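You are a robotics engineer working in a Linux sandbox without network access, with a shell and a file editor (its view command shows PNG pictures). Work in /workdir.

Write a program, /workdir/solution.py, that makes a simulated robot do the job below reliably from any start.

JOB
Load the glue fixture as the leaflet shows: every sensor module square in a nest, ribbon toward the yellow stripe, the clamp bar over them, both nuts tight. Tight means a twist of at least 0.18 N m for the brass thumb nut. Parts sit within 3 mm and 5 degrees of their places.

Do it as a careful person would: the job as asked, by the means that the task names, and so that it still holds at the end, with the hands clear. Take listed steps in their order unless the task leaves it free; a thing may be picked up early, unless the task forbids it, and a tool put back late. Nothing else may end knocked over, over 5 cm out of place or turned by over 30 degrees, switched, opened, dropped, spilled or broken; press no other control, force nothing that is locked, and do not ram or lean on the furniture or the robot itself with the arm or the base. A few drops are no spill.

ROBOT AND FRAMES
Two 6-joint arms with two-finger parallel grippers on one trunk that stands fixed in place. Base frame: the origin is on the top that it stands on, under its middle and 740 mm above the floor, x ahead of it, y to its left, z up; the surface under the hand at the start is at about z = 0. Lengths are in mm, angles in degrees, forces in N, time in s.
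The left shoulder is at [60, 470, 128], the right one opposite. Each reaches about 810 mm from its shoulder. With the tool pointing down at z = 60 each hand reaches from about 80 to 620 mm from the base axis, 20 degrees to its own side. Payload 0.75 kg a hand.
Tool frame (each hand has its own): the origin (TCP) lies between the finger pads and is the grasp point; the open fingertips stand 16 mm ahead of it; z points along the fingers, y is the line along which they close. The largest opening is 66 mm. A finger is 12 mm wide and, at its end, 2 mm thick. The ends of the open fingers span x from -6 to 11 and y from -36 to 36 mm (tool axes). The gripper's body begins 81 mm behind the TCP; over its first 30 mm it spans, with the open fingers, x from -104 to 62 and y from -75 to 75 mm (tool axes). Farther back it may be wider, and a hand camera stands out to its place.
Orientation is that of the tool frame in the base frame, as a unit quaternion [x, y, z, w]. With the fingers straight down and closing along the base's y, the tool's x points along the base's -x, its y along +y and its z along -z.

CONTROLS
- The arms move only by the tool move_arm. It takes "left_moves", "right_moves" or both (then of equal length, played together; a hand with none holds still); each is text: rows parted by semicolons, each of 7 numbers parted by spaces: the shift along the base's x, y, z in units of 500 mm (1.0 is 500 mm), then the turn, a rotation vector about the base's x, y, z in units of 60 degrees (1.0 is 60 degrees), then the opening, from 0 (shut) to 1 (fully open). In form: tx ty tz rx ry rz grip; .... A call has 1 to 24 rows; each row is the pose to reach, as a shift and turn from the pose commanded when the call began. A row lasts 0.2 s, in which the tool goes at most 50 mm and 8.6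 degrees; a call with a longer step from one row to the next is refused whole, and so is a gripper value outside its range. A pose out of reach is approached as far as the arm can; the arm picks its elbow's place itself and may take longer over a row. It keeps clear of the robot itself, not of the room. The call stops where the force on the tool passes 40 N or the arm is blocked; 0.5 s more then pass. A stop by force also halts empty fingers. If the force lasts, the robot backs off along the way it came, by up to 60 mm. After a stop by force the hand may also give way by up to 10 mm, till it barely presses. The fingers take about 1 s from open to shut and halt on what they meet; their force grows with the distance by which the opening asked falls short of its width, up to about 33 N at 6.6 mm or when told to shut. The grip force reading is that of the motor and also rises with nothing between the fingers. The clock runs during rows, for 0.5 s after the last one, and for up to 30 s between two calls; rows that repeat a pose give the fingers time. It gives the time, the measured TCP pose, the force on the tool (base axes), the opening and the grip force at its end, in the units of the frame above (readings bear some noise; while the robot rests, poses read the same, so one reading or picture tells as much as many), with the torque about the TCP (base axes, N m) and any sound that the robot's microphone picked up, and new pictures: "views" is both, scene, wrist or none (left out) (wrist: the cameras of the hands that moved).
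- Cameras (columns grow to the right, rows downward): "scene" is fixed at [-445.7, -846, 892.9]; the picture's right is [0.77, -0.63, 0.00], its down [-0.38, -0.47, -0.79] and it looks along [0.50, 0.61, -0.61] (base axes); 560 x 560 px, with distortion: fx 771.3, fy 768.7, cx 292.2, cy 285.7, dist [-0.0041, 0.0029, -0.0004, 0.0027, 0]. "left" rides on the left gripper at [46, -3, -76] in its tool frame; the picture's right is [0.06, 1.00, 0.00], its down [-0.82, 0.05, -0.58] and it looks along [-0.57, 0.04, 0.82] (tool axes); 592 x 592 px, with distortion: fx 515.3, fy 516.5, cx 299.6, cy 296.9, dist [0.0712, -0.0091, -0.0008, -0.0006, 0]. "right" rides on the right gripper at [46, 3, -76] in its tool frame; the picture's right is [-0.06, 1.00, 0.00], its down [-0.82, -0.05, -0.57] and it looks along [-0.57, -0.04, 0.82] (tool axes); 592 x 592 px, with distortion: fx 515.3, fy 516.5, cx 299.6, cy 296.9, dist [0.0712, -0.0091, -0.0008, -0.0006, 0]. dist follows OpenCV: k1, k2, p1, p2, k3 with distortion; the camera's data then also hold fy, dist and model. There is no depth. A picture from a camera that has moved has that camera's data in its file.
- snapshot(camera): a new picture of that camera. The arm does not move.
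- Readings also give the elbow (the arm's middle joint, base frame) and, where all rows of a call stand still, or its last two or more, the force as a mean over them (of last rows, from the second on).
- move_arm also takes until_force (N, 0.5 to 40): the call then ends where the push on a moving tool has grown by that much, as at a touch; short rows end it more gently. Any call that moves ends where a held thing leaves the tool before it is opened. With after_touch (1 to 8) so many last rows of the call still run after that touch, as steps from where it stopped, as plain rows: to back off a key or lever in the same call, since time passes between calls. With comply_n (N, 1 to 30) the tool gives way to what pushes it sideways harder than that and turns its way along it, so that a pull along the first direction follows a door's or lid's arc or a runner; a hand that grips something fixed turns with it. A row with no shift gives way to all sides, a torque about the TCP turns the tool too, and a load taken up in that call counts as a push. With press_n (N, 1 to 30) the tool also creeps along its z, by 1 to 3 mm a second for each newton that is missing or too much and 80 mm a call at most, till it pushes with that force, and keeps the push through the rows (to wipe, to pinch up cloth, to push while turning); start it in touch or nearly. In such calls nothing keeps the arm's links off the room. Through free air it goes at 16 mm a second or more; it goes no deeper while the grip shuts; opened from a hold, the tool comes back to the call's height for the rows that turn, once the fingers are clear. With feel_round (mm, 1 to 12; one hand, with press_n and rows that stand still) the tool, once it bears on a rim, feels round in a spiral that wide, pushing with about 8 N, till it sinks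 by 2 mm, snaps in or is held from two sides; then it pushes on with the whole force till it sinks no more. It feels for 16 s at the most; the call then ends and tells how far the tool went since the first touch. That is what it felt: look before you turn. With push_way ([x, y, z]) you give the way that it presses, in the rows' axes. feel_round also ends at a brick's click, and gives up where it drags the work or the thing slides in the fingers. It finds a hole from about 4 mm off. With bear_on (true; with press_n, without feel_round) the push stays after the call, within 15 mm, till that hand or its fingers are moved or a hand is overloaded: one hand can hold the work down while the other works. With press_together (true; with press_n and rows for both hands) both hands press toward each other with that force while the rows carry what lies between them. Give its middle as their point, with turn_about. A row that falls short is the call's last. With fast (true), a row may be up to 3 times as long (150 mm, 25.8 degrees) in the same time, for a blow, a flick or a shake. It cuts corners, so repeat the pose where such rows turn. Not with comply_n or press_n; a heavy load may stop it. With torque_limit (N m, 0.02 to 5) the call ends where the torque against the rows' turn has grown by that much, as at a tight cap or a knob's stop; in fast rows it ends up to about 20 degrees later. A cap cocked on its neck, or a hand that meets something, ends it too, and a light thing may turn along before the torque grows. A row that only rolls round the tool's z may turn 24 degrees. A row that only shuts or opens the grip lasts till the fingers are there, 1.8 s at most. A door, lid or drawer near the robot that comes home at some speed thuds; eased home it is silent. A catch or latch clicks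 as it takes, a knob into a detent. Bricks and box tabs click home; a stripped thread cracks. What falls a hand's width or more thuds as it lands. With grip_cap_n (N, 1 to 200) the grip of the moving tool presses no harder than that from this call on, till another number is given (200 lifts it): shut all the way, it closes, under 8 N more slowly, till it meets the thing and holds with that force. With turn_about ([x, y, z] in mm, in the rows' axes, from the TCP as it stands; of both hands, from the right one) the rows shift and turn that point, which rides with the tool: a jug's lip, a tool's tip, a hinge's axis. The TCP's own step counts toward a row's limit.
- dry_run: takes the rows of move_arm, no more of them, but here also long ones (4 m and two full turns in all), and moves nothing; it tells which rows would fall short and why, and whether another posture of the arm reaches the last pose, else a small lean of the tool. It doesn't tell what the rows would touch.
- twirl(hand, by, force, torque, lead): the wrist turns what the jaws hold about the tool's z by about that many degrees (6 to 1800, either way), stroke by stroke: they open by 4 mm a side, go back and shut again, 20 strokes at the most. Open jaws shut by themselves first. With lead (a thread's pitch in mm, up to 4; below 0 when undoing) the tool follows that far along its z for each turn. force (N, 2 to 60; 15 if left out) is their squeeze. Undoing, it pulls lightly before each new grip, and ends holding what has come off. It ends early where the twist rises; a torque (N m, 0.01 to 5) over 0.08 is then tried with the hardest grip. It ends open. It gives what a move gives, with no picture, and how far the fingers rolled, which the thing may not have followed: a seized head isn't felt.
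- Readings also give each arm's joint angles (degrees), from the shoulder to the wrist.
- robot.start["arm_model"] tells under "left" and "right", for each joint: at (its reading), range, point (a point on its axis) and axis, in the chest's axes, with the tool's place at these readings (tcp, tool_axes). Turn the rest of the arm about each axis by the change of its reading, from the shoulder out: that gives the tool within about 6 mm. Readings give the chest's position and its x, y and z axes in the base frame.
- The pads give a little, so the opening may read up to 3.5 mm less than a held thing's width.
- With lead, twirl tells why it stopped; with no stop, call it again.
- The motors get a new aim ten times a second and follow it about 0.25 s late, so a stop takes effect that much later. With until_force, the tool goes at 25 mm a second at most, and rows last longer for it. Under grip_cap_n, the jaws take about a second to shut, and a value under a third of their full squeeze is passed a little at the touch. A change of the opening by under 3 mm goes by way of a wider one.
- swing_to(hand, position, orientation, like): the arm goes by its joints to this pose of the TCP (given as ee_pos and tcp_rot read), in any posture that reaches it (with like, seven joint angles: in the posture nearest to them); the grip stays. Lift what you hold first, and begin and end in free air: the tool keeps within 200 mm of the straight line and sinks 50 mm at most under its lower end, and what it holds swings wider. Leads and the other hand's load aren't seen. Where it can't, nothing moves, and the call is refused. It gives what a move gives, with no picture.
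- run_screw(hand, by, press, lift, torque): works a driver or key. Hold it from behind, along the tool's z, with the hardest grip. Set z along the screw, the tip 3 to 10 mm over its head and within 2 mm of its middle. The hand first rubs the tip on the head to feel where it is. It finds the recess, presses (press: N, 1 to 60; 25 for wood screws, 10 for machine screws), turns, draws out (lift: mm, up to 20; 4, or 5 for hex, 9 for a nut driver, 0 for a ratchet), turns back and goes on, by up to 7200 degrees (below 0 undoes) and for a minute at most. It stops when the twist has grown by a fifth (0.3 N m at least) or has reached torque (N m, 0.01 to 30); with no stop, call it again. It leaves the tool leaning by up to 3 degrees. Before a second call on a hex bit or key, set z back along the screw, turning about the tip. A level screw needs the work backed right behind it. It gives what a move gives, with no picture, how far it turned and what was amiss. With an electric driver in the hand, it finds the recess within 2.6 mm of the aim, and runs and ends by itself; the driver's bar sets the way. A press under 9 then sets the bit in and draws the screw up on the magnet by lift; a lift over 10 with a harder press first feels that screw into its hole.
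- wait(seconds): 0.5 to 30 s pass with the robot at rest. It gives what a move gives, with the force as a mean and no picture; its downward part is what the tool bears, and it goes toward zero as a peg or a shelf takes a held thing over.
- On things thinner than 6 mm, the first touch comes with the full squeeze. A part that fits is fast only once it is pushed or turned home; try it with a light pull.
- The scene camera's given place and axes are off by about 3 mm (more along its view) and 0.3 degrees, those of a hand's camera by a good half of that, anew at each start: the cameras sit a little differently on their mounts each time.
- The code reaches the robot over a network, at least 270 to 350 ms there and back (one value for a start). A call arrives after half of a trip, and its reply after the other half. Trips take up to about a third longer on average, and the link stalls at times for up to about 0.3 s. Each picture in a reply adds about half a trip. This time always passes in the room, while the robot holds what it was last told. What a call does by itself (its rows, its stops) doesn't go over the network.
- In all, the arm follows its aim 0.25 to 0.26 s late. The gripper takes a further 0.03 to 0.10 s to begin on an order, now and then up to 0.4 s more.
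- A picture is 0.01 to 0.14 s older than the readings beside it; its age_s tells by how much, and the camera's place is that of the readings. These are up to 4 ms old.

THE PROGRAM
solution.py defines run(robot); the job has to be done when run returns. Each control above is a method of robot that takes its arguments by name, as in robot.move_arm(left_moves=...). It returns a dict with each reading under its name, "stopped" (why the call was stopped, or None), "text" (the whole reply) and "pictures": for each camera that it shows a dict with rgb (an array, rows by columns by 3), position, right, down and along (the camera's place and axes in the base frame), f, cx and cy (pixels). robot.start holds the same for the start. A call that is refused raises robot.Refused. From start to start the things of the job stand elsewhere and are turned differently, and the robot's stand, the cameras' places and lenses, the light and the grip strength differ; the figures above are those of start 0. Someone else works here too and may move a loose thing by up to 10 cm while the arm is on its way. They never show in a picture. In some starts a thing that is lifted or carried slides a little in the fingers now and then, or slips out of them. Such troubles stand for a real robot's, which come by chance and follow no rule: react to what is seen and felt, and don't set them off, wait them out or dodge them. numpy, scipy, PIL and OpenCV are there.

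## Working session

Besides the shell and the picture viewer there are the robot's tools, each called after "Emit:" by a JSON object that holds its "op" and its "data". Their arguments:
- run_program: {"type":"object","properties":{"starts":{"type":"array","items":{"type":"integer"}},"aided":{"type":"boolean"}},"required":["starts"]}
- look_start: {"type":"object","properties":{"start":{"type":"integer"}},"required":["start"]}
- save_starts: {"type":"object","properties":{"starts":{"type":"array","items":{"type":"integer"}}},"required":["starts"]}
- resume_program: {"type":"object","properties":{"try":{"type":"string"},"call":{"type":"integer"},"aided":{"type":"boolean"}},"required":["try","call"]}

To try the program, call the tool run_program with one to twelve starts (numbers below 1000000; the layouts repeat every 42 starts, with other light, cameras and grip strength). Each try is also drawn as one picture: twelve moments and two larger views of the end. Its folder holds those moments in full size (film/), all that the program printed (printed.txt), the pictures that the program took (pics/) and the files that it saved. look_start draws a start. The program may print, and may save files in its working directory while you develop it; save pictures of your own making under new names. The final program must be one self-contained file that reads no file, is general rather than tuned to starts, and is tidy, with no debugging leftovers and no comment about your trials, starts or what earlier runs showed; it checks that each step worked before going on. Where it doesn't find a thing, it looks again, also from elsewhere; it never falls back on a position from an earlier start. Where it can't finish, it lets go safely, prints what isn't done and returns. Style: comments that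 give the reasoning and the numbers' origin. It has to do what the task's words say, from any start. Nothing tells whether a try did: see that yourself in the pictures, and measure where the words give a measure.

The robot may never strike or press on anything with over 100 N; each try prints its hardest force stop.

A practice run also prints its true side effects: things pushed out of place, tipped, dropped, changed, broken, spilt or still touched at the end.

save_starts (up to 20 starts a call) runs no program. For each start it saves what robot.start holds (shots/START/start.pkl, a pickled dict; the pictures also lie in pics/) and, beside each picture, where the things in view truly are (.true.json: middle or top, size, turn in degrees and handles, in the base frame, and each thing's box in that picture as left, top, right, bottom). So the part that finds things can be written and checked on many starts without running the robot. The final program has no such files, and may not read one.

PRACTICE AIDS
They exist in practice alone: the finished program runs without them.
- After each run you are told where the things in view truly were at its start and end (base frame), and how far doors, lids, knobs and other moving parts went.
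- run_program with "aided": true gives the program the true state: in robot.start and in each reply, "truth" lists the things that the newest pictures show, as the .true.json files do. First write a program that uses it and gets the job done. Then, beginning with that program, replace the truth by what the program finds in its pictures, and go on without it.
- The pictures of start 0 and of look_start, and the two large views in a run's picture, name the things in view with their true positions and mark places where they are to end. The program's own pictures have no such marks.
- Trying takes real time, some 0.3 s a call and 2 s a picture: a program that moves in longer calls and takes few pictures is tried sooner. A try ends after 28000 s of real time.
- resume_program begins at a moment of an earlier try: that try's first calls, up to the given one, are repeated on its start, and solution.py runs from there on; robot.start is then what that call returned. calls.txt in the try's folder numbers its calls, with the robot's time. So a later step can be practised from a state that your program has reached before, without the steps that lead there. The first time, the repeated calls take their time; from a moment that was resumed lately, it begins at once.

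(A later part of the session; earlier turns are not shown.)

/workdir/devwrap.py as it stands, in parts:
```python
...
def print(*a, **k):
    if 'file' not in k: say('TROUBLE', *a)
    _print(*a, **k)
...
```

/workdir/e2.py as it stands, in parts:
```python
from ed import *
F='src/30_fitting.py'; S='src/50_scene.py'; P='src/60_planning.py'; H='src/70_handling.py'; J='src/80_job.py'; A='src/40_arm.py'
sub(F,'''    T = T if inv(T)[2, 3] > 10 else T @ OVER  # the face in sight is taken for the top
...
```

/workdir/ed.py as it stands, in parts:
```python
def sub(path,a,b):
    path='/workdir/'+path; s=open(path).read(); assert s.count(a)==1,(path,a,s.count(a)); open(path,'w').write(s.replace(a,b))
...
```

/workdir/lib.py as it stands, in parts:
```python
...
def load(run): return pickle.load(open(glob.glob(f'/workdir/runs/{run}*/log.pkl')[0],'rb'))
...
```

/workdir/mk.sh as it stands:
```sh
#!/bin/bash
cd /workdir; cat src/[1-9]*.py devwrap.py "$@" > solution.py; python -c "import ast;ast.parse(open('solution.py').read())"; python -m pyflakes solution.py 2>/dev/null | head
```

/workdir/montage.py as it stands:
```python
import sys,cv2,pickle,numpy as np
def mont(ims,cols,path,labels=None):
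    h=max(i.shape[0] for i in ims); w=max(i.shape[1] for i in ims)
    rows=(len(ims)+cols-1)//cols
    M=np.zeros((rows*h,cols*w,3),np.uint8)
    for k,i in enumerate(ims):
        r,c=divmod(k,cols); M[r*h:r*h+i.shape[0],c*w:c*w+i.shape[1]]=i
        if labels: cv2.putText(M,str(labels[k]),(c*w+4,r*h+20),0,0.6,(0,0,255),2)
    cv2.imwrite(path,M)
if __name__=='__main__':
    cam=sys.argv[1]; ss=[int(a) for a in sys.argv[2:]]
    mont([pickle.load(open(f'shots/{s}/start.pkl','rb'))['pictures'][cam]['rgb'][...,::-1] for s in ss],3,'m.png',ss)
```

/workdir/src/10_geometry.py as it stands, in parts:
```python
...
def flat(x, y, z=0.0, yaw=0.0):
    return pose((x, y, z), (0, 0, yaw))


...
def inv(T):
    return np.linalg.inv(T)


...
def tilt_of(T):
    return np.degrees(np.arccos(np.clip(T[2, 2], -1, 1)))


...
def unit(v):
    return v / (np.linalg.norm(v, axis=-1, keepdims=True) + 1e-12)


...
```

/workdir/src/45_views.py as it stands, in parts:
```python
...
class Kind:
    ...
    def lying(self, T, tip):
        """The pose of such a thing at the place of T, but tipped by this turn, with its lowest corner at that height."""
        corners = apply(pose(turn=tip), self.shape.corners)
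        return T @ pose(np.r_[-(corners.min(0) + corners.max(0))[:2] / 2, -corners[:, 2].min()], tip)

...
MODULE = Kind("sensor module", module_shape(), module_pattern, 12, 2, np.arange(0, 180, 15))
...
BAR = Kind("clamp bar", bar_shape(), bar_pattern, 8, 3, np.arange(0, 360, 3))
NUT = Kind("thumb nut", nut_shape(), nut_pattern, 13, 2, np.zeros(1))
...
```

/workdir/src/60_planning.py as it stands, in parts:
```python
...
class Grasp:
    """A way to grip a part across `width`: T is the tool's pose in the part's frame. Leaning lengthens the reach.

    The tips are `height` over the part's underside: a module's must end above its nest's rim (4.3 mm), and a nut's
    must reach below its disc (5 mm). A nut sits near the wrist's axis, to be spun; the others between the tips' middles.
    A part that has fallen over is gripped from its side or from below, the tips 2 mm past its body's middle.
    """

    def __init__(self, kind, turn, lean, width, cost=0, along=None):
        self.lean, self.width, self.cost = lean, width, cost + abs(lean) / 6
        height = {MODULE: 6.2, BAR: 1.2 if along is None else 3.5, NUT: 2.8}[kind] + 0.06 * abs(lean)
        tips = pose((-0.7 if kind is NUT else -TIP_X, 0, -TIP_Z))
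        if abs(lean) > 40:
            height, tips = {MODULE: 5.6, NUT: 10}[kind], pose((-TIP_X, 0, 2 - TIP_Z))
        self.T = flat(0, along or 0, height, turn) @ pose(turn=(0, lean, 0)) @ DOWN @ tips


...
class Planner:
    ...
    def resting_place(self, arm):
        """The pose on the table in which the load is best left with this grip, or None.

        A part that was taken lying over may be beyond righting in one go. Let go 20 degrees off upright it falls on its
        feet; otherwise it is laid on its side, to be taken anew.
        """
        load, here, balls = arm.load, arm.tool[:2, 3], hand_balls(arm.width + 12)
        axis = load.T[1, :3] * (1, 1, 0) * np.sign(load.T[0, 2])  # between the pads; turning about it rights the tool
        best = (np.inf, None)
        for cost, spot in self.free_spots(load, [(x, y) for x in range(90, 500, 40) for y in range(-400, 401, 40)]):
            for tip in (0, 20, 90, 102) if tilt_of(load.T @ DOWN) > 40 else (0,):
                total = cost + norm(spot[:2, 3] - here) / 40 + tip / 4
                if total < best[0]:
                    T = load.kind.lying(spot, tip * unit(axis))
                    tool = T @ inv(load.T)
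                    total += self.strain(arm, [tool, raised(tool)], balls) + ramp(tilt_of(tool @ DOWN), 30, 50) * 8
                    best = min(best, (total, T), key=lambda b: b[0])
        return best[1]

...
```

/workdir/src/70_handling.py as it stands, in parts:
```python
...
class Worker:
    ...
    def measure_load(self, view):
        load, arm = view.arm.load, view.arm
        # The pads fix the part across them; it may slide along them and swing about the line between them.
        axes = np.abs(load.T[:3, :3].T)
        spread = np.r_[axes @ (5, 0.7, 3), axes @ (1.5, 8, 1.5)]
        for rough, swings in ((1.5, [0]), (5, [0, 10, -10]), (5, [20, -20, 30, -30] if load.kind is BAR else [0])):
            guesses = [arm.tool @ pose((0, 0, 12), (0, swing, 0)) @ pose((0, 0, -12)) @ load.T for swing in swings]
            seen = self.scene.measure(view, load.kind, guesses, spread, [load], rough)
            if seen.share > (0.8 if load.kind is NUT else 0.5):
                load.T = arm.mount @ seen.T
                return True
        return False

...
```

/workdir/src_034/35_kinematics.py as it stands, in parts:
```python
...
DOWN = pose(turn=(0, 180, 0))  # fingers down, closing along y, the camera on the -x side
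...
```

```bash
cd /workdir; cat dropper.py skipmod.py probe.py lib.py ev.sh show.sh ed.py; ls runs | tail -20
```

```text
import random
_rows, _send = Arm.rows, Arm.send
def rows(s, moves):
    k = DEV.pop('open_from', None)
    if k is None: return _rows(s, moves)
    g = np.where(np.arange(len(moves)) >= k, s.width + 6, 0) / FULL_OPENING
    r = np.c_[np.array(moves) / np.repeat((500, 60), 3), g]
    return {s.name + "_moves": ";".join(" ".join(f"{v:.5f}" for v in row) for row in r)}
def send(s, commands, **o):
    if DEV.get('drop_in') is not None and s.load and len(commands) > 4:
        DEV['drop_in'] -= len(commands)
        if DEV['drop_in'] < 0:
            k = int(np.clip(DEV['drop_in'] + len(commands) - 1, 0, len(commands) - 2)); DEV['drop_in'] = None
            DEV['open_from'] = k
            _send(s, commands[:k + 4], **o)
            s.hold(); s.lead, s.push = np.zeros((2, 6))
            say('DROP', s.load.kind.name, 'at', apply(inv(DEV['job'].scene.fixture.T), tips_of(s.tool)))
            raise Trouble('dropped on purpose')
    return _send(s, commands, **o)
Arm.rows, Arm.send = rows, send
def travel_and_drop(job, arm, T, lo=0.35):
    job.park(job.arms[1 - job.arms.index(arm)]); job.rise(arm)
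    path = job.planner.route(arm, T); P = [forward(arm.side, q) for q in [arm.joints] + path]
    n = sum(rows_between(a, b) for a, b in zip(P, P[1:])) + 2
    DEV['drop_in'] = int(n * random.uniform(lo, 0.95))
    arm.follow(path, pace=1.0 if n > 6 else 0.5)
    DEV['drop_in'] = 0; arm.move(moved(arm.tool, z=3), pace=SLOW/3)
    DEV['drop_in'] = None

_undone = Job.undone
def undone(s):
    u = _undone(s)
    if MODULE in u and s.scene.fixture and any(t.placed for t in s.scene.all(MODULE)) and not any(s.scene.on_fixture(t.place) for t in s.scene.loose(MODULE)): u.remove(MODULE)
    return u
Job.undone = undone
NAMES = {MODULE: ('sensor module', 13.5, 0), BAR: ('clamp bar', 4, 90), NUT: ('brass thumb nut', 7.5, 0)}
def truth_near(kind, p):
    c = [t for t in DEV['truth'] if t['name'] == NAMES[kind][0] and all(norm(np.array(t['centre'][:2]) - o.place[:2]) > 14 for o in DEV['job'].scene.all(kind))]
    return min(c, key=lambda t: norm(np.array(t['centre'][:2]) - p[:2])) if c else None
def dev_main(robot):
    random.seed(str(robot.start['left_ee_pos']))
    job = Job(robot); job.survey(); S = job.scene
    for kind in (NUT, MODULE, MODULE, NUT, MODULE, NUT, MODULE, NUT, MODULE, NUT, BAR, BAR):
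        try:
            job.recover()
            parts = [p for p in S.loose(kind) if not getattr(p, 'bad', 0)]
            if not parts: continue
            part = min(parts, key=lambda p: (getattr(p, 'drops', 0), random.random()))
            slot = random.choice(SLOTS[kind]); goal = S.fixture.T @ slot
            st = job.planner.options(part, part.T); cost, arm, grasp = job.planner.direct(part, st, job.planner.options(part, goal))
            if not np.isfinite(cost):
                goal = flat(*(part.place[:2] * 0.5 + 0.5 * np.array([150, 0])), 0, yaw_of(part.T))
                cost, arm, grasp = job.planner.direct(part, st, job.planner.options(part, goal))
                if not np.isfinite(cost): part.drops = 5; continue
            job.pick(arm, part, grasp)
            turn = np.eye(4)
            if kind is NUT: turn = min([o for o in GRASPS[NUT] if o.lean == grasp.lean], key=lambda o: job.planner.access(arm, part, goal, o)).T @ inv(grasp.T)
            try: travel_and_drop(job, arm, raised(moved(goal @ turn, z=26 + 12 * (kind is BAR)) @ inv(arm.load.T)))
            except Trouble as t: pass
            job.recover(); p = S.lost.pop() * (1, 1, 0)
            job.rise(arm, 100)
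            job.look_at(p, 330); t = truth_near(kind, p)
            say('LANDED', kind.name, 'from', p, t and (t['centre'], t['yaw'], t['tilt'], t['foot_top_z']))
            DEV.setdefault('drops', []).append(dict(kind=kind.name, p=p, t=t, n=DEV['n']))
            if not t: continue
            c = np.array(t['centre'], float)
            new = Thing(kind, flat(c[0], c[1], c[2] - NAMES[kind][1], t['yaw'] + NAMES[kind][2])); new.drops = getattr(part, 'drops', 0) + 1; new.bad = t['tilt'] > 6
            if new.bad: job.look_at(c, 170 if kind is not BAR else 240)
            S.things.append(new)
        except Trouble as t: print(t)
    pickle.dump(DEV.get('drops'), open('drops.pkl', 'wb'))
    job.withdraw()
import glob,pickle,json,sys,time
for _f in sorted(glob.glob('/workdir/src/[1-8]*.py')): exec(compile(open(_f).read(),_f,'exec'))
from montage import mont
from dev import start,truth,zoom
np.set_printoptions(precision=2,suppress=True,linewidth=160)
def draw(pic,things,k=2,crop=None,others=(),img=None):
    im=cv2.resize(pic.rgb[...,::-1],None,fx=k,fy=k,interpolation=cv2.INTER_CUBIC) if img is None else img
    for n,(sh,T) in enumerate(things):
        l=Outline(pic,sh,T,[t for j,t in enumerate(things) if j!=n]+list(others),spacing=2.5)
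        if not len(l): continue
        o,w=l.search(pic,2)
        for p,oo,ww in zip(l.pixels,o,w):
            c=(0,255,0) if ww>.25 and abs(oo)<1.5 else (0,0,255)
            cv2.circle(im,(int((p[0]+.5)*k*16-8),int((p[1]+.5)*k*16-8)),14,c,-1,cv2.LINE_AA,4)
    if crop is not None:
        x,y,r=crop; im=cv2.getRectSubPix(im,(int(2*r*k),int(2*r*k)),(x*k,y*k))
    return im
def load(run): return pickle.load(open(glob.glob(f'/workdir/runs/{run}*/log.pkl')[0],'rb'))
def six(T): return np.r_[T[:3,3],turn_of(T)]
def read(r,h):
    T=np.eye(4); T[:3,:3]=Rotation.from_quat(r[h+'_tcp_rot']).as_matrix(); T[:3,3]=r[h+'_ee_pos']; return T
def calibrate(make,d,free,views,rounds=(8,6,4,3,3,2),sd=3.0,spread=(30,30,30,10,10,10)):
    """views: dicts with pic,T,others,(arg). make(d,arg)->Shape"""
    d=dict(d); d0=dict(d)
    for reach in rounds:
        H=np.eye(len(free))/sd**2; g=np.array([(d0[k]-d[k])/sd**2 for k in free]); tot=0; cache={}
        for v in views:
            arg=v.get('arg')
            if arg not in cache:
                pieces=make(d,arg); sh=Shape(pieces)
                C=sh.corners; dC=[(np.vstack([p for _,p in make({**d,k:d[k]+.01},arg)])-C)/.01 for k in free]
                own=np.concatenate([[k]*len(p) for k,(_,p) in enumerate(pieces)])
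                cache[arg]=sh,C,np.array(dC),own
            sh,C,dC,own=cache[arg]; pic=v['pic']; sp=v.get('spread',spread)
            f=fit(pic,sh,v['T'],v.get('others',()),prior=v.get('prior'),spread=sp,reaches=(reach,reach)); T=v['T']=f.T; v['share']=f.share
            l=Outline(pic,sh,T,v.get('others',()))
            if len(l)<12: continue
            o,w=l.search(pic,reach); w=w/(1+(o/max(.5*reach,1))**2)**2/1.5**2
            e=sh.edges; a,b=e[:,:3],e[:,3:6]; ab=b-a
            s=np.clip(((l.points[:,None]-a)*ab).sum(2)/(ab**2).sum(1),0,1)
            dist=np.linalg.norm(a+s[...,None]*ab-l.points[:,None],axis=2)+1e3*(e[:,14][None]!=l.piece[:,None])
            ie=dist.argmin(1); s=s[np.arange(len(ie)),ie]
            ia=(np.linalg.norm(a[ie][:,None]-C,axis=2)+1e3*(own[None]!=l.piece[:,None])).argmin(1)
            ib=(np.linalg.norm(b[ie][:,None]-C,axis=2)+1e3*(own[None]!=l.piece[:,None])).argmin(1)
            ac=lambda U,P:(pic.project(apply(U,P))*l.normal).sum(1)
            now=ac(T,l.points)
            Jp=np.stack([ac(T@pose(x[:3],x[3:]),l.points)-now for x in .01*np.eye(6)],1)/.01
            Jd=np.stack([ac(T,l.points+.01*(c[ia]*(1-s[:,None])+c[ib]*s[:,None]))-now for c in dC],1)/.01
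            pull=np.diag(1/np.square(np.array(sp,float))); aw=six(inv(v['prior'])@T) if v.get('prior') is not None else np.zeros(6)
            A=Jp.T@(Jp*w[:,None])+pull; B=Jp.T@(Jd*w[:,None]); Ai=np.linalg.inv(A)
            H+=Jd.T@(Jd*w[:,None])-B.T@Ai@B; g+=Jd.T@(w*o)-B.T@Ai@(Jp.T@(w*o)-pull@aw)
        st=np.linalg.solve(H,g)
        for k,x in zip(free,st): d[k]+=x
        print('reach',reach,'share',np.mean([v['share'] for v in views]).round(3),'step',np.abs(st).max().round(2))
    print(', '.join('%s=%.2f(%.2f)'%(k,d[k],s) for k,s in zip(free,np.sqrt(np.diag(np.linalg.inv(H))))))
    return d
class FakeArm:
    def __init__(s,v):
        s.name=v['hand']; s.side=1 if s.name=='left' else -1; s.mount=v['mount']; s.given_mount=v['given']; s.offsets=np.zeros(6); s.width=v['width']; s.bench=np.array(COLOURS['table'],float)
def views_of(path):
    D=pickle.load(open(path,'rb')); arms={}; V=[]
    for v in D['views']:
        a=arms.setdefault(v['hand'],FakeArm(v)); a.width=v['width']; a.read=v['read']; V.append(View(a,v['pic']))
    return D,arms,V
PAL=np.array([(255,255,255),(128,0,128),(0,220,255),(255,80,0),(0,110,0)],np.float32)
def kinds_img(k): return np.clip(k@PAL,0,255).astype(np.uint8)
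def tpose(t):
    n=t['name']; c=np.array(t['centre'],float)
    if n=='sensor module': return MODULE,flat(c[0],c[1],c[2]-13.5,t['yaw'])
    if n=='clamp bar': return BAR,flat(c[0],c[1],c[2]-4,t['yaw']+90)
    if n=='brass thumb nut': return NUT,flat(c[0],c[1],c[2]-7.5,0)
    if n=='leaflet': return LEAFLET,flat(c[0],c[1],0,t['yaw']+90)@flat(-96.5,0)
    return TRAY,flat(c[0],c[1],0,t['yaw']+90)
KINDS={k.name:k for k in (FIXTURE,MODULE,BAR,NUT,TRAY,LEAFLET,STAND)}
_L={}
def log(run):
    if run not in _L: _L[run]=pickle.load(open(glob.glob(f'/workdir/runs/{run}/log.pkl')[0],'rb'))
    return _L[run]
def moment(run,n):
    """view and scene as they were at call n"""
    v=[v for v in log(run)['views'] if v['n']<=n][-1]; a=FakeArm({'given':None,**v}); a.offsets=v['offsets']
    pic=dict(v['pic']); pic['rgb']=cv2.imdecode(pic['rgb'],1)
    a.read=v['read'] if 'read' in v else inverse(a.side,Picture(pic).pose@inv(v['given']))
    a.tool=forward(a.side,a.read+a.offsets); a.joints=a.read+a.offsets; a.bench=v.get('bench',a.bench)
    a.load=v['load'] and Thing(KINDS[v['load'][0]],v['load'][1])
    S=Scene([a,FakeArm({'given':None,**v})]); S.things=[]
    for k,T,p in v['things']: S.things.append(Thing(KINDS[k],T)); S.things[-1].placed=p
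    S.fixture=(S.all(FIXTURE)+[None])[0]; V=View(a,pic); V.truth=v['truth']; V.n=v['n']
    return V,S
def bright(im,g=.6): return (255*(im/255.)**g).astype(np.uint8)
def overlay(V,S,thing,T,k=1.5,leave=None):
    pic=V.hues() if thing.kind in (NUT,BAR) else V
    im=bright(cv2.resize(V.rgb[...,::-1],None,fx=k,fy=k,interpolation=cv2.INTER_CUBIC))
    return draw(pic,[(thing.kind.shape,T)],k=k,others=S.behind(V,leave or [thing]),img=im)
def scatter(x,y,c=None,title='',size=(380,270)):
    x,y=np.asarray(x,float),np.asarray(y,float); w,h=size; im=np.full((h,w,3),255,np.uint8)
    x0,x1,y0,y1=x.min(),x.max()+1e-6,*np.percentile(y,[.5,99.5]); y0,y1=y0-.1*(y1-y0),y1+.1*(y1-y0)+1e-6
    for v in np.linspace(y0,y1,6)[1:-1]:
        r=int(h-(v-y0)/(y1-y0)*h); cv2.line(im,(0,r),(w,r),(225,)*3); cv2.putText(im,'%.2f'%v,(0,r),0,.38,(0,0,0))
    for k in range(len(x)): cv2.circle(im,(int(35+(x[k]-x0)/(x1-x0)*(w-40)),int(h-(y[k]-y0)/(y1-y0)*h)),2,c[k] if c is not None else (0,0,0),-1)
    cv2.putText(im,'%s x %.0f..%.0f'%(title,x0,x1),(30,12),0,.42,(0,0,0)); cv2.rectangle(im,(0,0),(w-1,h-1),(0,0,0)); return im
def series(run,hand,nmax=1e9):
    L=log(run); side=1 if hand=='left' else -1
    q=np.delete(L['start'][hand+'_joint angles'],2); C=DOWN.copy(); C[:3,3]=L['start'][hand+'_ee_pos']
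    out=[]; prev=q
    for n,h,rows,t,j,p,st,F in L['calls']:
        if h!=hand: continue
        if n>nmax or st: break
        d=rows[-1,:6]*np.repeat((500,60),3); C=pose(C[:3,3]+d[:3],d[3:])@pose(turn=turn_of(C))
        q=np.delete(j,2); q=q+np.linalg.pinv(jacobian(side,q)[:3])@(p-forward(side,q)[:3,3])
        out.append((n,inverse(side,C),q,q-prev,len(rows),t,C,F)); prev=q
    return out
#!/bin/bash
# ev.sh RUNPREFIX [regex]: key events of each start
for d in runs/$1*; do echo "== $d"; grep -E "${2:-TROUBLE|FETCH|SET DOWN|SEARCH|END|Error|left the|force on}" $d/dev.txt | sed -E 's/ +/ /g; s/\[ /[/g; s/ \]/]/g; s/sensor module/mod/; s/thumb nut/nut/; s/clamp bar/bar/; s/; the commanded pose is now the measured one//; s/Trying anew: //' | cut -c1-${W:-140} | head -${N:-14}; done
#!/bin/bash
# show.sh RUN FROM TO [exclude-regex]: log lines between two call numbers
awk -v a=$2 -v b=$3 '{n=substr($1,2)+0} n>=a && n<=b' runs/$1/dev.txt | grep -v "${4:-XXXX}" | sed -E 's/ +/ /g; s/\[ /[/g; s/ \]/]/g; s/sensor module/mod/; s/thumb nut/nut/; s/clamp bar/bar/; s/; the commanded pose is now the measured one//' | cut -c1-${W:-150}
def sub(path,a,b):
    path='/workdir/'+path; s=open(path).read(); assert s.count(a)==1,(path,a,s.count(a)); open(path,'w').write(s.replace(a,b))
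def span(path,a,b,new):
    """replace from the start of a up to (not including) b; b=None: to the end"""
    path='/workdir/'+path; s=open(path).read(); assert s.count(a)==1,(path,a,s.count(a)); i=s.index(a); j=len(s) if b is None else s.index(b,i+1); open(path,'w').write(s[:i]+new+s[j:])
029_start4
030_start4
031_start4
032_start4
033_start12
033_start18
033_start19
033_start20
033_start21
033_start23
033_start24
033_start8
034_start12
034_start18
034_start19
034_start20
034_start21
034_start23
034_start24
034_start7
```

```bash
cd /workdir; cat > t37.py <<'E'
from lib import *
for kind in (NUT,MODULE):
  for lean in (60,-60,138,-138,90,-90):
    g=Grasp(kind,30 if kind is NUT else 0,lean,25)
    L=inv(g.T)
    for sg in (1,-1):
        axis = sg*L[1,:3]*(1,1,0)*np.sign(L[0,2])
        print(kind.name,lean,sg,[round(tilt_of(kind.lying(flat(0,0),tip*unit(axis))@inv(L)@DOWN)) for tip in (0,20,90,102)],end='   ')
    print()
E
python t37.py
```

```text
thumb nut 60 1 [60, 80, 150, 162]   thumb nut 60 -1 [60, 40, 30, 42]   
thumb nut -60 1 [60, 80, 150, 162]   thumb nut -60 -1 [60, 40, 30, 42]   
thumb nut 138 1 [138, 158, 132, 120]   thumb nut 138 -1 [138, 118, 48, 36]   
thumb nut -138 1 [138, 158, 132, 120]   thumb nut -138 -1 [138, 118, 48, 36]   
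thumb nut 90 1 [90, 110, 180, 168]   thumb nut 90 -1 [90, 70, 0, 12]   
thumb nut -90 1 [90, 110, 180, 168]   thumb nut -90 -1 [90, 70, 0, 12]   
sensor module 60 1 [60, 80, 150, 162]   sensor module 60 -1 [60, 40, 30, 42]   
sensor module -60 1 [60, 80, 150, 162]   sensor module -60 -1 [60, 40, 30, 42]   
sensor module 138 1 [138, 158, 132, 120]   sensor module 138 -1 [138, 118, 48, 36]   
sensor module -138 1 [138, 158, 132, 120]   sensor module -138 -1 [138, 118, 48, 36]   
sensor module 90 1 [90, 110, 180, 168]   sensor module 90 -1 [90, 70, 0, 12]   
sensor module -90 1 [90, 110, 180, 168]   sensor module -90 -1 [90, 70, 0, 12]   
```

```bash
cd /workdir; python - <<'E'
from ed import *
sub('src/60_planning.py',"axis = load.T[1, :3] * (1, 1, 0) * np.sign(load.T[0, 2])","axis = -load.T[1, :3] * (1, 1, 0) * np.sign(load.T[0, 2])")
sub('src/60_planning.py','''    The tips are `height` over the part's underside: a module's must end above its nest's rim (4.3 mm), and a nut's
    must reach below its disc (5 mm). A nut sits near the wrist's axis, to be spun; the others between the tips' middles.
    A part that has fallen over is gripped from its side or from below, the tips 2 mm past its body's middle.
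''','''    The tips are `height` over the part's underside: a module's must end above its nest's rim (4.3 mm), a nut's must
    reach below its disc (5 mm), and the thin bar is taken as deep as the table allows, or it swings in the pads.
    A nut sits near the wrist's axis, to be spun; the others between the tips' middles.
    A part that has fallen over is gripped from its side or from below, the tips 2 mm past its body's middle.
''')
sub('src/70_handling.py','''        for rough, swings in ((1.5, [0]), (5, [0, 10, -10]), (5, [20, -20, 30, -30] if load.kind is BAR else [0])):
''','''        passes = [(1.5, [0]), (5, [0, 10, -10]), (5, [20, -20, 30, -30])]
        for rough, swings in passes if load.kind is BAR else passes[:2]:
''')
E
./mk.sh
```

```text
(no output)
```

Emit:
{"op": "run_program", "data": {"starts": [25,26,27,28,29,31,32,33], "aided": true}}

```text
start 25: the program ran to its end; ended at 1142 s after 554 calls; force stops 0; side effects: none; picture: runs/035_start25/film.png
truly, at the start (base frame, mm): sensor module middle [366.0, 347.0, 14.0], turned -150.0 degrees; sensor module middle [319.0, 130.0, 14.0], turned -14.0 degrees; sensor module middle [321.0, 1.0, 14.0], turned 46.0 degrees; sensor module middle [212.0, -126.0, 33.0], turned -81.0 degrees; clamp bar middle [323.0, -257.0, 4.0], turned -87.0 degrees; brass thumb nut middle [448.0, -449.0, 8.0], turned -76.0 degrees; brass thumb nut middle [23.0, -287.0, 8.0], turned 14.0 degrees; blue carrier tray middle [210.0, 185.0, 4.0], turned -90.0 degrees; leaflet middle [498.0, -170.0, 133.0], turned -82.0 degrees
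truly, at the end (base frame, mm): sensor module middle [210.0, -26.0, 30.0], turned 0.0 degrees; sensor module middle [209.0, -74.0, 30.0], turned 0.0 degrees; sensor module middle [210.0, -125.0, 30.0], turned 0.0 degrees; clamp bar middle [210.0, -100.0, 32.0], turned -90.0 degrees; brass thumb nut middle [210.0, 18.0, 43.0], turned -69.0 degrees; leaflet middle [498.0, -170.0, 133.0], turned -82.0 degrees; blue carrier tray middle [210.0, 185.0, 4.0], turned -90.0 degrees
Trying anew: the sensor module is not where it was

start 26: the program ran to its end; ended at 1055 s after 510 calls; force stops 0; side effects: none; picture: runs/035_start26/film.png
truly, at the start (base frame, mm): sensor module middle [390.0, 121.0, 14.0], turned 136.0 degrees; sensor module middle [388.0, 10.0, 14.0], turned 155.0 degrees; sensor module middle [186.0, 102.0, 14.0], turned -57.0 degrees; sensor module middle [259.0, -83.0, 32.0], turned -83.0 degrees; clamp bar middle [244.0, -474.0, 4.0], turned -75.0 degrees; brass thumb nut middle [362.0, -306.0, 8.0], turned 41.0 degrees; brass thumb nut middle [51.0, -129.0, 8.0], turned -97.0 degrees; blue carrier tray middle [260.0, 235.0, 4.0], turned -90.0 degrees; leaflet middle [559.0, -138.0, 133.0], turned -91.0 degrees
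truly, at the end (base frame, mm): sensor module middle [260.0, 26.0, 30.0], turned 0.0 degrees; sensor module middle [260.0, -75.0, 30.0], turned 0.0 degrees; sensor module middle [260.0, -25.0, 30.0], turned 0.0 degrees; sensor module middle [260.0, -125.0, 30.0], turned 0.0 degrees; clamp bar middle [261.0, -49.0, 32.0], turned -90.0 degrees; brass thumb nut middle [260.0, -168.0, 43.0], turned 73.0 degrees; brass thumb nut middle [260.0, 68.0, 43.0], turned 156.0 degrees; blue carrier tray middle [260.0, 235.0, 4.0], turned -90.0 degrees; leaflet middle [559.0, -138.0, 133.0], turned -91.0 degrees

start 27: the program ran to its end; ended at 1218 s after 593 calls; force stops 0; side effects: none; picture: runs/035_start27/film.png
truly, at the start (base frame, mm): sensor module middle [311.0, 312.0, 14.0], turned 38.0 degrees; sensor module middle [211.0, 540.0, 14.0], turned -87.0 degrees; sensor module middle [331.0, 175.0, 14.0], turned -34.0 degrees; sensor module middle [212.0, 74.0, 33.0], turned -81.0 degrees; clamp bar middle [318.0, -237.0, 4.0], turned 88.0 degrees; brass thumb nut middle [50.0, -168.0, 8.0], turned 92.0 degrees; brass thumb nut middle [319.0, -47.0, 8.0], turned 29.0 degrees; leaflet middle [493.0, 50.0, 133.0], turned -84.0 degrees; blue carrier tray middle [210.0, 385.0, 4.0], turned -90.0 degrees
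truly, at the end (base frame, mm): sensor module middle [210.0, 125.0, 30.0], turned 0.0 degrees; sensor module middle [210.0, 175.0, 30.0], turned 0.0 degrees; sensor module middle [209.0, 76.0, 30.0], turned 0.0 degrees; sensor module middle [210.0, 25.0, 30.0], turned 0.0 degrees; clamp bar middle [210.0, 101.0, 32.0], turned -90.0 degrees; brass thumb nut middle [210.0, -18.0, 43.0], turned 158.0 degrees; brass thumb nut middle [210.0, 218.0, 43.0], turned 124.0 degrees; blue carrier tray middle [210.0, 385.0, 4.0], turned -90.0 degrees
Trying anew: there is no room to grip the sensor module that way
Trying anew: the fixture does not show as it should

start 28: the program ran to its end; ended at 1140 s after 552 calls; force stops 0; side effects: none; picture: runs/035_start28/film.png
truly, at the start (base frame, mm): sensor module middle [200.0, 124.0, 14.0], turned -42.0 degrees; sensor module middle [263.0, 316.0, 14.0], turned -37.0 degrees; sensor module middle [196.0, 190.0, 14.0], turned 133.0 degrees; sensor module middle [112.0, -26.0, 33.0], turned -81.0 degrees; clamp bar middle [215.0, -182.0, 4.0], turned 90.0 degrees; brass thumb nut middle [207.0, 3.0, 8.0], turned -66.0 degrees; brass thumb nut middle [25.0, -276.0, 8.0], turned 19.0 degrees; leaflet middle [402.0, 44.0, 133.0], turned -100.0 degrees; blue carrier tray middle [110.0, 285.0, 4.0], turned -90.0 degrees
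truly, at the end (base frame, mm): sensor module middle [110.0, -24.0, 30.0], turned 0.0 degrees; sensor module middle [110.0, 74.0, 30.0], turned 0.0 degrees; sensor module middle [110.0, 25.0, 30.0], turned 0.0 degrees; sensor module middle [110.0, -74.0, 30.0], turned 0.0 degrees; clamp bar middle [110.0, 1.0, 32.0], turned -90.0 degrees; brass thumb nut middle [110.0, 118.0, 43.0], turned -2.0 degrees; brass thumb nut middle [110.0, -118.0, 43.0], turned 82.0 degrees; blue carrier tray middle [110.0, 285.0, 4.0], turned -90.0 degrees
Trying anew: the thumb nut is not where it was

start 29: the program ran to its end; ended at 518 s after 231 calls; force stops 1, the hardest at 40 N; side effects: gf bar is still touched; picture: runs/035_start29/film.png
truly, at the start (base frame, mm): sensor module middle [412.0, 389.0, 14.0], turned -41.0 degrees; sensor module middle [94.0, 169.0, 14.0], turned -47.0 degrees; sensor module middle [335.0, 115.0, 14.0], turned 167.0 degrees; sensor module middle [261.0, 30.0, 33.0], turned -84.0 degrees; clamp bar middle [243.0, -319.0, 4.0], turned 51.0 degrees; brass thumb nut middle [351.0, 58.0, 8.0], turned -84.0 degrees; brass thumb nut middle [97.0, -8.0, 8.0], turned -130.0 degrees; blue carrier tray middle [260.0, 335.0, 4.0], turned -90.0 degrees; leaflet middle [564.0, 59.0, 133.0], turned -76.0 degrees
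truly, at the end (base frame, mm): sensor module middle [261.0, 138.0, 31.0], turned 0.0 degrees; sensor module middle [261.0, 75.0, 30.0], turned 0.0 degrees; sensor module middle [260.0, 24.0, 30.0], turned 0.0 degrees; sensor module middle [260.0, -26.0, 30.0], turned 0.0 degrees; clamp bar middle [346.0, -469.0, 293.0], turned 67.0 degrees; brass thumb nut middle [351.0, 58.0, 8.0], turned -84.0 degrees; brass thumb nut middle [97.0, -8.0, 8.0], turned -130.0 degrees; blue carrier tray middle [260.0, 335.0, 4.0], turned -90.0 degrees
Trying anew: the right arm was stopped (stopped in row 4 (right hand): the force on the tool passed its limit at 40 N (the readings are from after the stop); the commanded pose is now the measured one)
Trying anew: there is no free spot for the clamp bar
Trying anew: there is no free spot for the clamp bar
Trying anew: there is no free spot for the clamp bar
Trying anew: there is no free spot for the clamp bar
Trying anew: there is no free spot for the clamp bar
Trying anew: there is no free spot for the clamp bar
Trying anew: there is no free spot for the clamp bar
Trying anew: there is no free spot for the clamp bar
Trying anew: there is no free spot for the clamp bar
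Trying anew: there is no free spot for the clamp bar
Trying anew: there is no free spot for the clamp bar
Trying anew: there is no free spot for the clamp bar
Trying anew: there is no free spot for the clamp bar
Trying anew: there is no free spot for the clamp bar
Trying anew: there is no free spot for the clamp bar
Trying anew: there is no free spot for the clamp bar
Trying anew: there is no free spot for the clamp bar
Trying anew: there is no free spot for the clamp bar
Trying anew: there is no free spot for the clamp bar
Trying anew: there is no free spot for the clamp bar
While withdrawing: there is no free spot for the clamp bar
While withdrawing: there is no free spot for the clamp bar
Not in place: clamp bar, thumb nut

start 31: the program ran to its end; ended at 1143 s after 563 calls; force stops 0; side effects: none; picture: runs/035_start31/film.png
truly, at the start (base frame, mm): sensor module middle [102.0, 247.0, 14.0], turned 90.0 degrees; sensor module middle [211.0, 430.0, 14.0], turned -5.0 degrees; sensor module middle [345.0, -85.0, 14.0], turned 60.0 degrees; sensor module middle [212.0, -26.0, 33.0], turned -81.0 degrees; clamp bar middle [342.0, -312.0, 4.0], turned -137.0 degrees; brass thumb nut middle [164.0, -344.0, 8.0], turned 10.0 degrees; brass thumb nut middle [59.0, -137.0, 8.0], turned -113.0 degrees; leaflet middle [491.0, 31.0, 133.0], turned -92.0 degrees; blue carrier tray middle [263.0, 322.0, 4.0], turned -67.0 degrees
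truly, at the end (base frame, mm): sensor module middle [210.0, 25.0, 30.0], turned 0.0 degrees; sensor module middle [210.0, 75.0, 30.0], turned 0.0 degrees; sensor module middle [211.0, -74.0, 30.0], turned 0.0 degrees; sensor module middle [211.0, -26.0, 30.0], turned 0.0 degrees; clamp bar middle [209.0, -1.0, 32.0], turned -90.0 degrees; brass thumb nut middle [210.0, -118.0, 43.0], turned 49.0 degrees; brass thumb nut middle [210.0, 118.0, 43.0], turned 136.0 degrees; blue carrier tray middle [263.0, 322.0, 4.0], turned -67.0 degrees

start 32: the program ran to its end; ended at 1034 s after 477 calls; force stops 0; side effects: none; picture: runs/035_start32/film.png
truly, at the start (base frame, mm): sensor module middle [328.0, 34.0, 14.0], turned -74.0 degrees; sensor module middle [360.0, 109.0, 14.0], turned 86.0 degrees; sensor module middle [93.0, 201.0, 14.0], turned -171.0 degrees; sensor module middle [211.0, -15.0, 33.0], turned -84.0 degrees; clamp bar middle [104.0, -217.0, 4.0], turned 9.0 degrees; brass thumb nut middle [313.0, -268.0, 8.0], turned -25.0 degrees; brass thumb nut middle [345.0, -46.0, 8.0], turned -25.0 degrees; leaflet middle [500.0, -64.0, 133.0], turned -92.0 degrees; blue carrier tray middle [210.0, 285.0, 4.0], turned -90.0 degrees
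truly, at the end (base frame, mm): sensor module middle [210.0, -25.0, 30.0], turned 0.0 degrees; sensor module middle [210.0, 25.0, 30.0], turned 0.0 degrees; sensor module middle [209.0, 76.0, 30.0], turned 0.0 degrees; sensor module middle [210.0, -76.0, 30.0], turned 0.0 degrees; clamp bar middle [209.0, 0.0, 32.0], turned -90.0 degrees; brass thumb nut middle [210.0, -118.0, 43.0], turned -19.0 degrees; brass thumb nut middle [210.0, 118.0, 43.0], turned 50.0 degrees; blue carrier tray middle [210.0, 285.0, 4.0], turned -90.0 degrees

start 33: the program ran to its end; ended at 1254 s after 575 calls; force stops 0; side effects: none; picture: runs/035_start33/film.png
truly, at the start (base frame, mm): sensor module middle [108.0, 96.0, 14.0], turned -160.0 degrees; sensor module middle [319.0, -65.0, 14.0], turned 79.0 degrees; sensor module middle [198.0, 126.0, 14.0], turned 79.0 degrees; sensor module middle [212.0, -126.0, 33.0], turned -81.0 degrees; clamp bar middle [424.0, -409.0, 4.0], turned -174.0 degrees; brass thumb nut middle [114.0, -182.0, 8.0], turned 62.0 degrees; brass thumb nut middle [336.0, -145.0, 8.0], turned -121.0 degrees; leaflet middle [505.0, -56.0, 133.0], turned -94.0 degrees; blue carrier tray middle [277.0, 193.0, 4.0], turned -104.0 degrees
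truly, at the end (base frame, mm): sensor module middle [210.0, -74.0, 30.0], turned 0.0 degrees; sensor module middle [211.0, -124.0, 30.0], turned 0.0 degrees; sensor module middle [210.0, -26.0, 30.0], turned 0.0 degrees; sensor module middle [210.0, -175.0, 30.0], turned 0.0 degrees; clamp bar middle [211.0, -100.0, 32.0], turned -90.0 degrees; brass thumb nut middle [210.0, -218.0, 43.0], turned 129.0 degrees; brass thumb nut middle [210.0, 18.0, 43.0], turned -13.0 degrees; blue carrier tray middle [277.0, 193.0, 4.0], turned -104.0 degrees
Trying anew: the right arm was stopped (stopped in row 7 (right hand): the held thing left the tool; the commanded pose is now the measured one)
```

```bash
cd /workdir; N=12 ./ev.sh 035 'TROUBLE|WRUNG|END|FETCH|SEARCH'; ./show.sh 035_start29 190 231 | head -90
```

```text
== runs/035_start25
[39 140s] TROUBLE the mod is not where it was
[40 142s] SEARCH [array([213.4, -124.9, 20.3])]
[424 841s] WRUNG 0.33 33.1
[548 1129s] WRUNG 0.32 32.8
[554 1142s] END [('ule', True), ('ule', True), ('ule', True), ('ule', True), ('bar', True), ('nut', True), ('nut', True)] real 1662 s cpu 60
== runs/035_start26
[382 764s] WRUNG 0.34 33.3
[504 1043s] WRUNG 0.37 33.5
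[510 1055s] END [('ule', True), ('ule', True), ('ule', True), ('ule', True), ('bar', True), ('nut', True), ('nut', True)] real 1524 s cpu 57
== runs/035_start27
[173 350s] TROUBLE there is no room to grip the mod that way
[240 459s] TROUBLE the fixture does not show as it should
[433 879s] WRUNG 0.40 22.2
[587 1206s] WRUNG 0.33 22.6
[593 1218s] END [('ule', True), ('ule', True), ('ule', True), ('ule', True), ('bar', True), ('nut', True), ('nut', True)] real 1721 s cpu 66
== runs/035_start28
[286 584s] TROUBLE the nut is not where it was
[287 589s] SEARCH [array([206.8, 3.7, -0.7])]
[400 859s] WRUNG 0.35 32.7
[546 1127s] WRUNG 0.32 32.8
[552 1140s] END [('ule', True), ('ule', True), ('ule', True), ('ule', True), ('bar', True), ('nut', True), ('nut', True)] real 1651 s cpu 62
== runs/035_start29
[206 443s] TROUBLE the right arm was stopped (stopped in row 4 (right hand): the force on the tool passed its limit at 40 N (the readings ar
[207 444s] TROUBLE there is no free spot for the bar
[208 447s] TROUBLE there is no free spot for the bar
[209 450s] TROUBLE there is no free spot for the bar
[210 453s] TROUBLE there is no free spot for the bar
[211 456s] TROUBLE there is no free spot for the bar
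[212 459s] TROUBLE there is no free spot for the bar
[213 462s] TROUBLE there is no free spot for the bar
[214 465s] TROUBLE there is no free spot for the bar
[215 468s] TROUBLE there is no free spot for the bar
[216 471s] TROUBLE there is no free spot for the bar
[217 474s] TROUBLE there is no free spot for the bar
== runs/035_start31
[412 857s] WRUNG 0.35 32.6
[557 1129s] WRUNG 0.33 32.9
[563 1142s] END [('ule', True), ('ule', True), ('ule', True), ('ule', True), ('bar', True), ('nut', True), ('nut', True)] real 1607 s cpu 63
== runs/035_start32
[343 749s] WRUNG 0.34 26.8
[471 1022s] WRUNG 0.35 26.8
[477 1033s] END [('ule', True), ('ule', True), ('ule', True), ('ule', True), ('bar', True), ('nut', True), ('nut', True)] real 1498 s cpu 63
== runs/035_start33
[190 424s] TROUBLE the right arm was stopped (stopped in row 7 (right hand): the held thing left the tool)
[192 427s] SEARCH [array([424.1, -403.1, 100.8])]
[435 936s] WRUNG 0.33 27.0
[569 1241s] WRUNG 0.34 27.4
[575 1253s] END [('ule', True), ('ule', True), ('ule', True), ('ule', True), ('bar', True), ('nut', True), ('nut', True)] real 1765 s cpu 63
[191 411s] bar 0.83/594 moved [-0.5 -0.3 0.1 -0.4 -0.8 -0.] at [-16.3 -368.2 0.2 0.9 -0.9 140.8] true [-17. -369. 0.] yaw 141 tilt 0
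[191 411s] bar 0.83/594 moved [0. 0. 0. 0. -0.1 0.] at [-16.3 -368.2 0.2 0.9 -0.9 140.8] true [-17. -369. 0.] yaw 141 tilt 0
[192 413s] slow [0.3 0.9 0.7 -0.1 -0.1 0.3]
[193 414s] slow [-0.1 -1.1 -0.8 0.1 -0.3 0.1]
[194 416s] slow [0.6 0.8 0.8 0. -0.1 -0.2]
[194 416s] nudge from [0.5 -0.3 0.5 0.1 -0.4 -0.1]
[195 418s] settled [0.2 -0.4 0.7 0.1 -0.3 -0.1]
[196 420s] opening 0 -> 45.4
[198 422s] bar 0.77/553 moved [-0.1 0. -0.1 -0.4 -0.6 -0.1] at [-16.9 -368.2 11.7 0.6 -0.7 140.8] true [-18. -369. 12.] yaw 141 tilt 0
[198 422s] INSERT [0. 0. 28. 0. 0. 0.] q [41.7 0.8 132.1 -2.1 59.3 -8.]
[202 432s] bar 0.21/119 moved [-0.1 0.3 -2.2 -3.8 1.1 -0.2] at [0.1 -2.1 92.9 -4.6 1.3 0.3] true [-1. -3. 94.] yaw 1 tilt 24
[202 432s] bar 0.81/419 moved [-0. -1.8 -0.2 -21.8 -0.1 0.3] at [0.2 -4.2 94.9 -22.6 0.1 0.8] true [-1. -3. 94.] yaw 1 tilt 24
[202 432s] fixture 0.85/263 [1.1 1.1 0.3 0.7 -0.7 -0.]
[202 432s] off_slot [14.2 112.7] rel [-0.4 -4.6 66.7 -22.9 0.3 1.] tips [0.1 1. 2.1]
[204 437s] bar 0.75/376 moved [-0. -1.2 0.1 2.3 -0.1 3.] at [8.8 -15.2 44. -0. -0.8 4.1] true [7. -15. 43.] yaw 4 tilt 0
[204 437s] fixture 0.94/433 [1.3 -0.5 0.8 -0. -0.4 -0.1]
[204 437s] off_slot [21.9 15.4] rel [7.8 -14.7 15.3 -0.1 -0.5 4.2] tips [0.3 2.3 2.]
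[205 442s] slow [-9.8 9.3 5.8 1. 0.5 -0.2]
[206 443s] move_arm stopped: stopped in row 4 (right hand): the force on the tool passed its limit at 40 N (the readings are from after the stop)
[206 443s] TROUBLE Trying anew: the right arm was stopped (stopped in row 4 (right hand): the force on the tool passed its limit at 40 N (the readings
[207 444s] PUT ASIDE
[207 444s] TROUBLE Trying anew: there is no free spot for the bar
[208 447s] PUT ASIDE
[208 447s] TROUBLE Trying anew: there is no free spot for the bar
[209 450s] PUT ASIDE
[209 450s] TROUBLE Trying anew: there is no free spot for the bar
[210 453s] PUT ASIDE
[210 453s] TROUBLE Trying anew: there is no free spot for the bar
[211 456s] PUT ASIDE
[211 456s] TROUBLE Trying anew: there is no free spot for the bar
[212 459s] PUT ASIDE
[212 459s] TROUBLE Trying anew: there is no free spot for the bar
[213 462s] PUT ASIDE
[213 462s] TROUBLE Trying anew: there is no free spot for the bar
[214 465s] PUT ASIDE
[214 465s] TROUBLE Trying anew: there is no free spot for the bar
[215 468s] PUT ASIDE
[215 468s] TROUBLE Trying anew: there is no free spot for the bar
[216 471s] PUT ASIDE
[216 471s] TROUBLE Trying anew: there is no free spot for the bar
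[217 474s] PUT ASIDE
[217 474s] TROUBLE Trying anew: there is no free spot for the bar
[218 477s] PUT ASIDE
[218 477s] TROUBLE Trying anew: there is no free spot for the bar
[219 480s] PUT ASIDE
[219 480s] TROUBLE Trying anew: there is no free spot for the bar
[220 483s] PUT ASIDE
[220 483s] TROUBLE Trying anew: there is no free spot for the bar
[221 486s] PUT ASIDE
[221 486s] TROUBLE Trying anew: there is no free spot for the bar
[222 489s] PUT ASIDE
[222 489s] TROUBLE Trying anew: there is no free spot for the bar
[223 492s] PUT ASIDE
[223 492s] TROUBLE Trying anew: there is no free spot for the bar
[224 495s] PUT ASIDE
[224 495s] TROUBLE Trying anew: there is no free spot for the bar
[225 498s] PUT ASIDE
[225 498s] TROUBLE Trying anew: there is no free spot for the bar
[226 501s] PUT ASIDE
[226 501s] TROUBLE Trying anew: there is no free spot for the bar
[227 504s] PUT ASIDE
[227 504s] TROUBLE While withdrawing: there is no free spot for the bar
[228 507s] PUT ASIDE
[228 507s] TROUBLE While withdrawing: there is no free spot for the bar
[231 518s] END [('nut', False), ('nut', False), ('ule', True), ('ule', True), ('ule', True), ('ule', True)] real 814 s cpu 88
[231 518s] TROUBLE Not in place: bar, nut
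```

View /workdir/runs/035_start29/film.png

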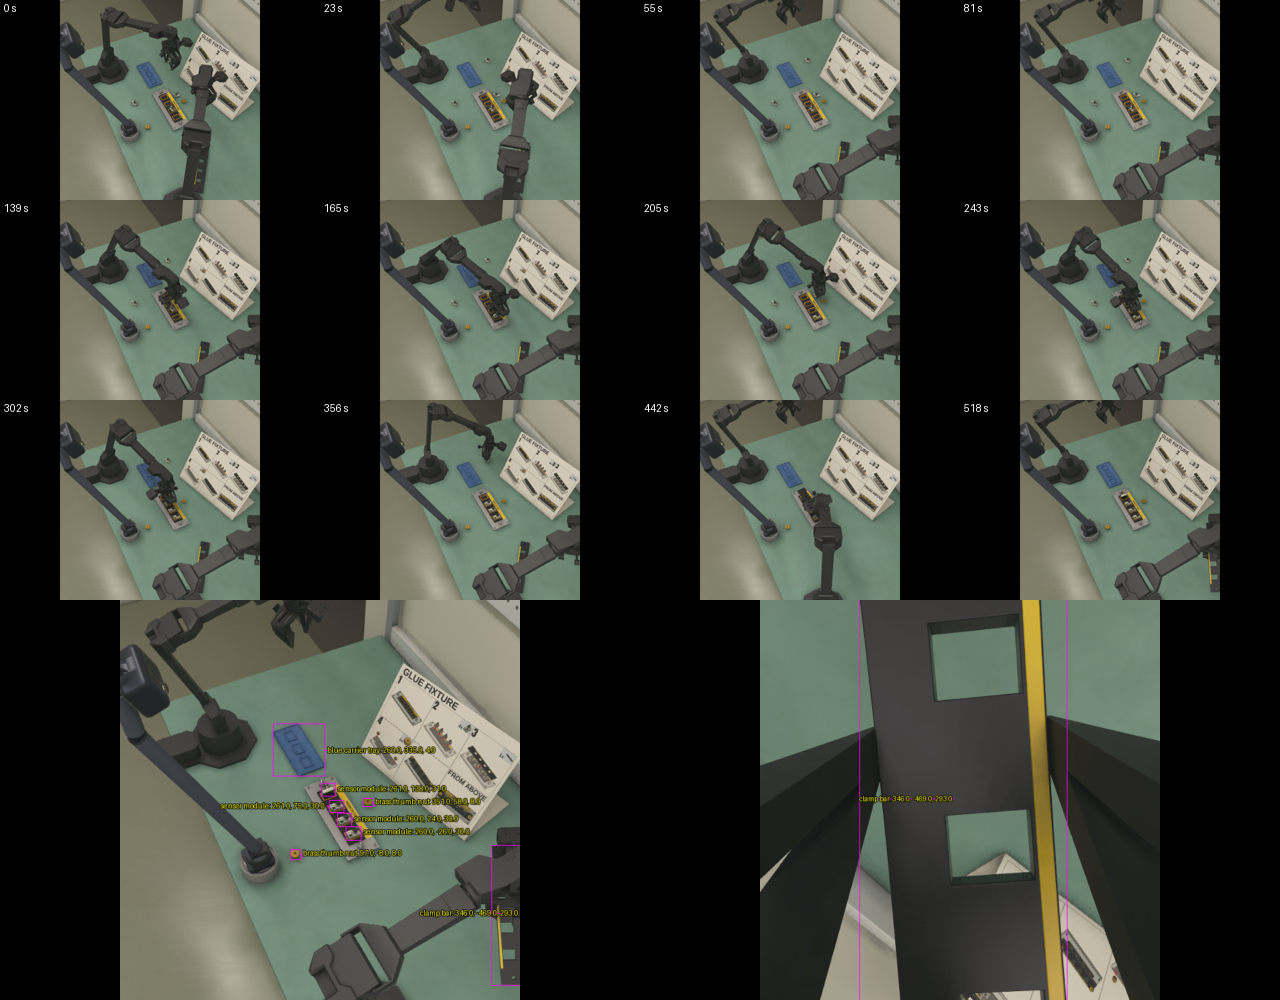

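```bash
cd /workdir; cat t28.py; python t28.py 035_start29 198 207; sed -n 199,208p runs/035_start29/calls.txt | cut -c1-400; ls runs/035_start29/pics | tail -8
```

```text
from lib import *
import sys
L=log(sys.argv[1])
for n,h,rows,t,j,p,st,F in L['calls']:
    if int(sys.argv[2])<=n<=int(sys.argv[3]): print(n,h,len(rows),t,(rows[-1,:6]*np.repeat((500,60),3)).round(1),np.array(p),np.array(F),bool(st))
198 right 1 422.3 [ 0.  0.  0.  0.  0. -0.] [ 244.5 -311.4   27.5] [ 1.8  1.2 -6.7] False
199 right 7 424.8 [-1.5 -0.7 84.6  0.3 -0.   0.2] [ 244.5 -311.4  109.9] [ 1.8 -0.1 -6.7] False
200 right 12 428.2 [ 45.8 177.5  -0.8   3.2  -7.5 -70.5] [ 291.3 -135.7  110.5] [-3.3 -5.3 -1.3] False
201 right 12 431.4 [-36.1 178.    3.6   8.8   9.7 -69.9] [257.5  41.6 111.5] [ -4.6 -12.9  -2.7] False
202 right 1 432.5 [0. 0. 0. 0. 0. 0.] [257.6  41.7 111.5] [ -4.7 -13.4  -2.6] False
203 right 10 435.8 [  5.   -4.7 -33.4  23.2  -1.3  -1.5] [268.6  26.1  58.7] [  1.4 -11.7   1.8] False
204 right 1 436.9 [ 0.  0.  0. -0.  0. -0.] [268.7  26.1  58.8] [  0.6 -10.8  -0.1] False
205 right 19 441.8 [-10.   17.7  -1.   -0.4   1.1  -4. ] [270.   31.6  60.3] [ -7.3 -34.4   1.2] False
206 right 6 443.4 [-10.3   9.5   6.1   1.1   0.7  -0.3] [270.   31.6  59.9] [ 0.2 -0.4 -0.1] True
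207 right 1 444.5 [ 0.  0.  0. -0. -0. -0.] [270.4  30.6  59. ] [ 0.2 -0.9  0.5] False
199 424.8 s move_arm
200 428.2 s move_arm
201 431.4 s move_arm
202 432.5 s move_arm
203 435.8 s move_arm
204 436.9 s move_arm
205 441.8 s move_arm
206 443.4 s move_arm
207 444.5 s move_arm
208 447.4 s move_arm
224_right.json
224_right.png
232_right.json
232_right.png
236_right.json
236_right.png
238_right.json
238_right.png
```

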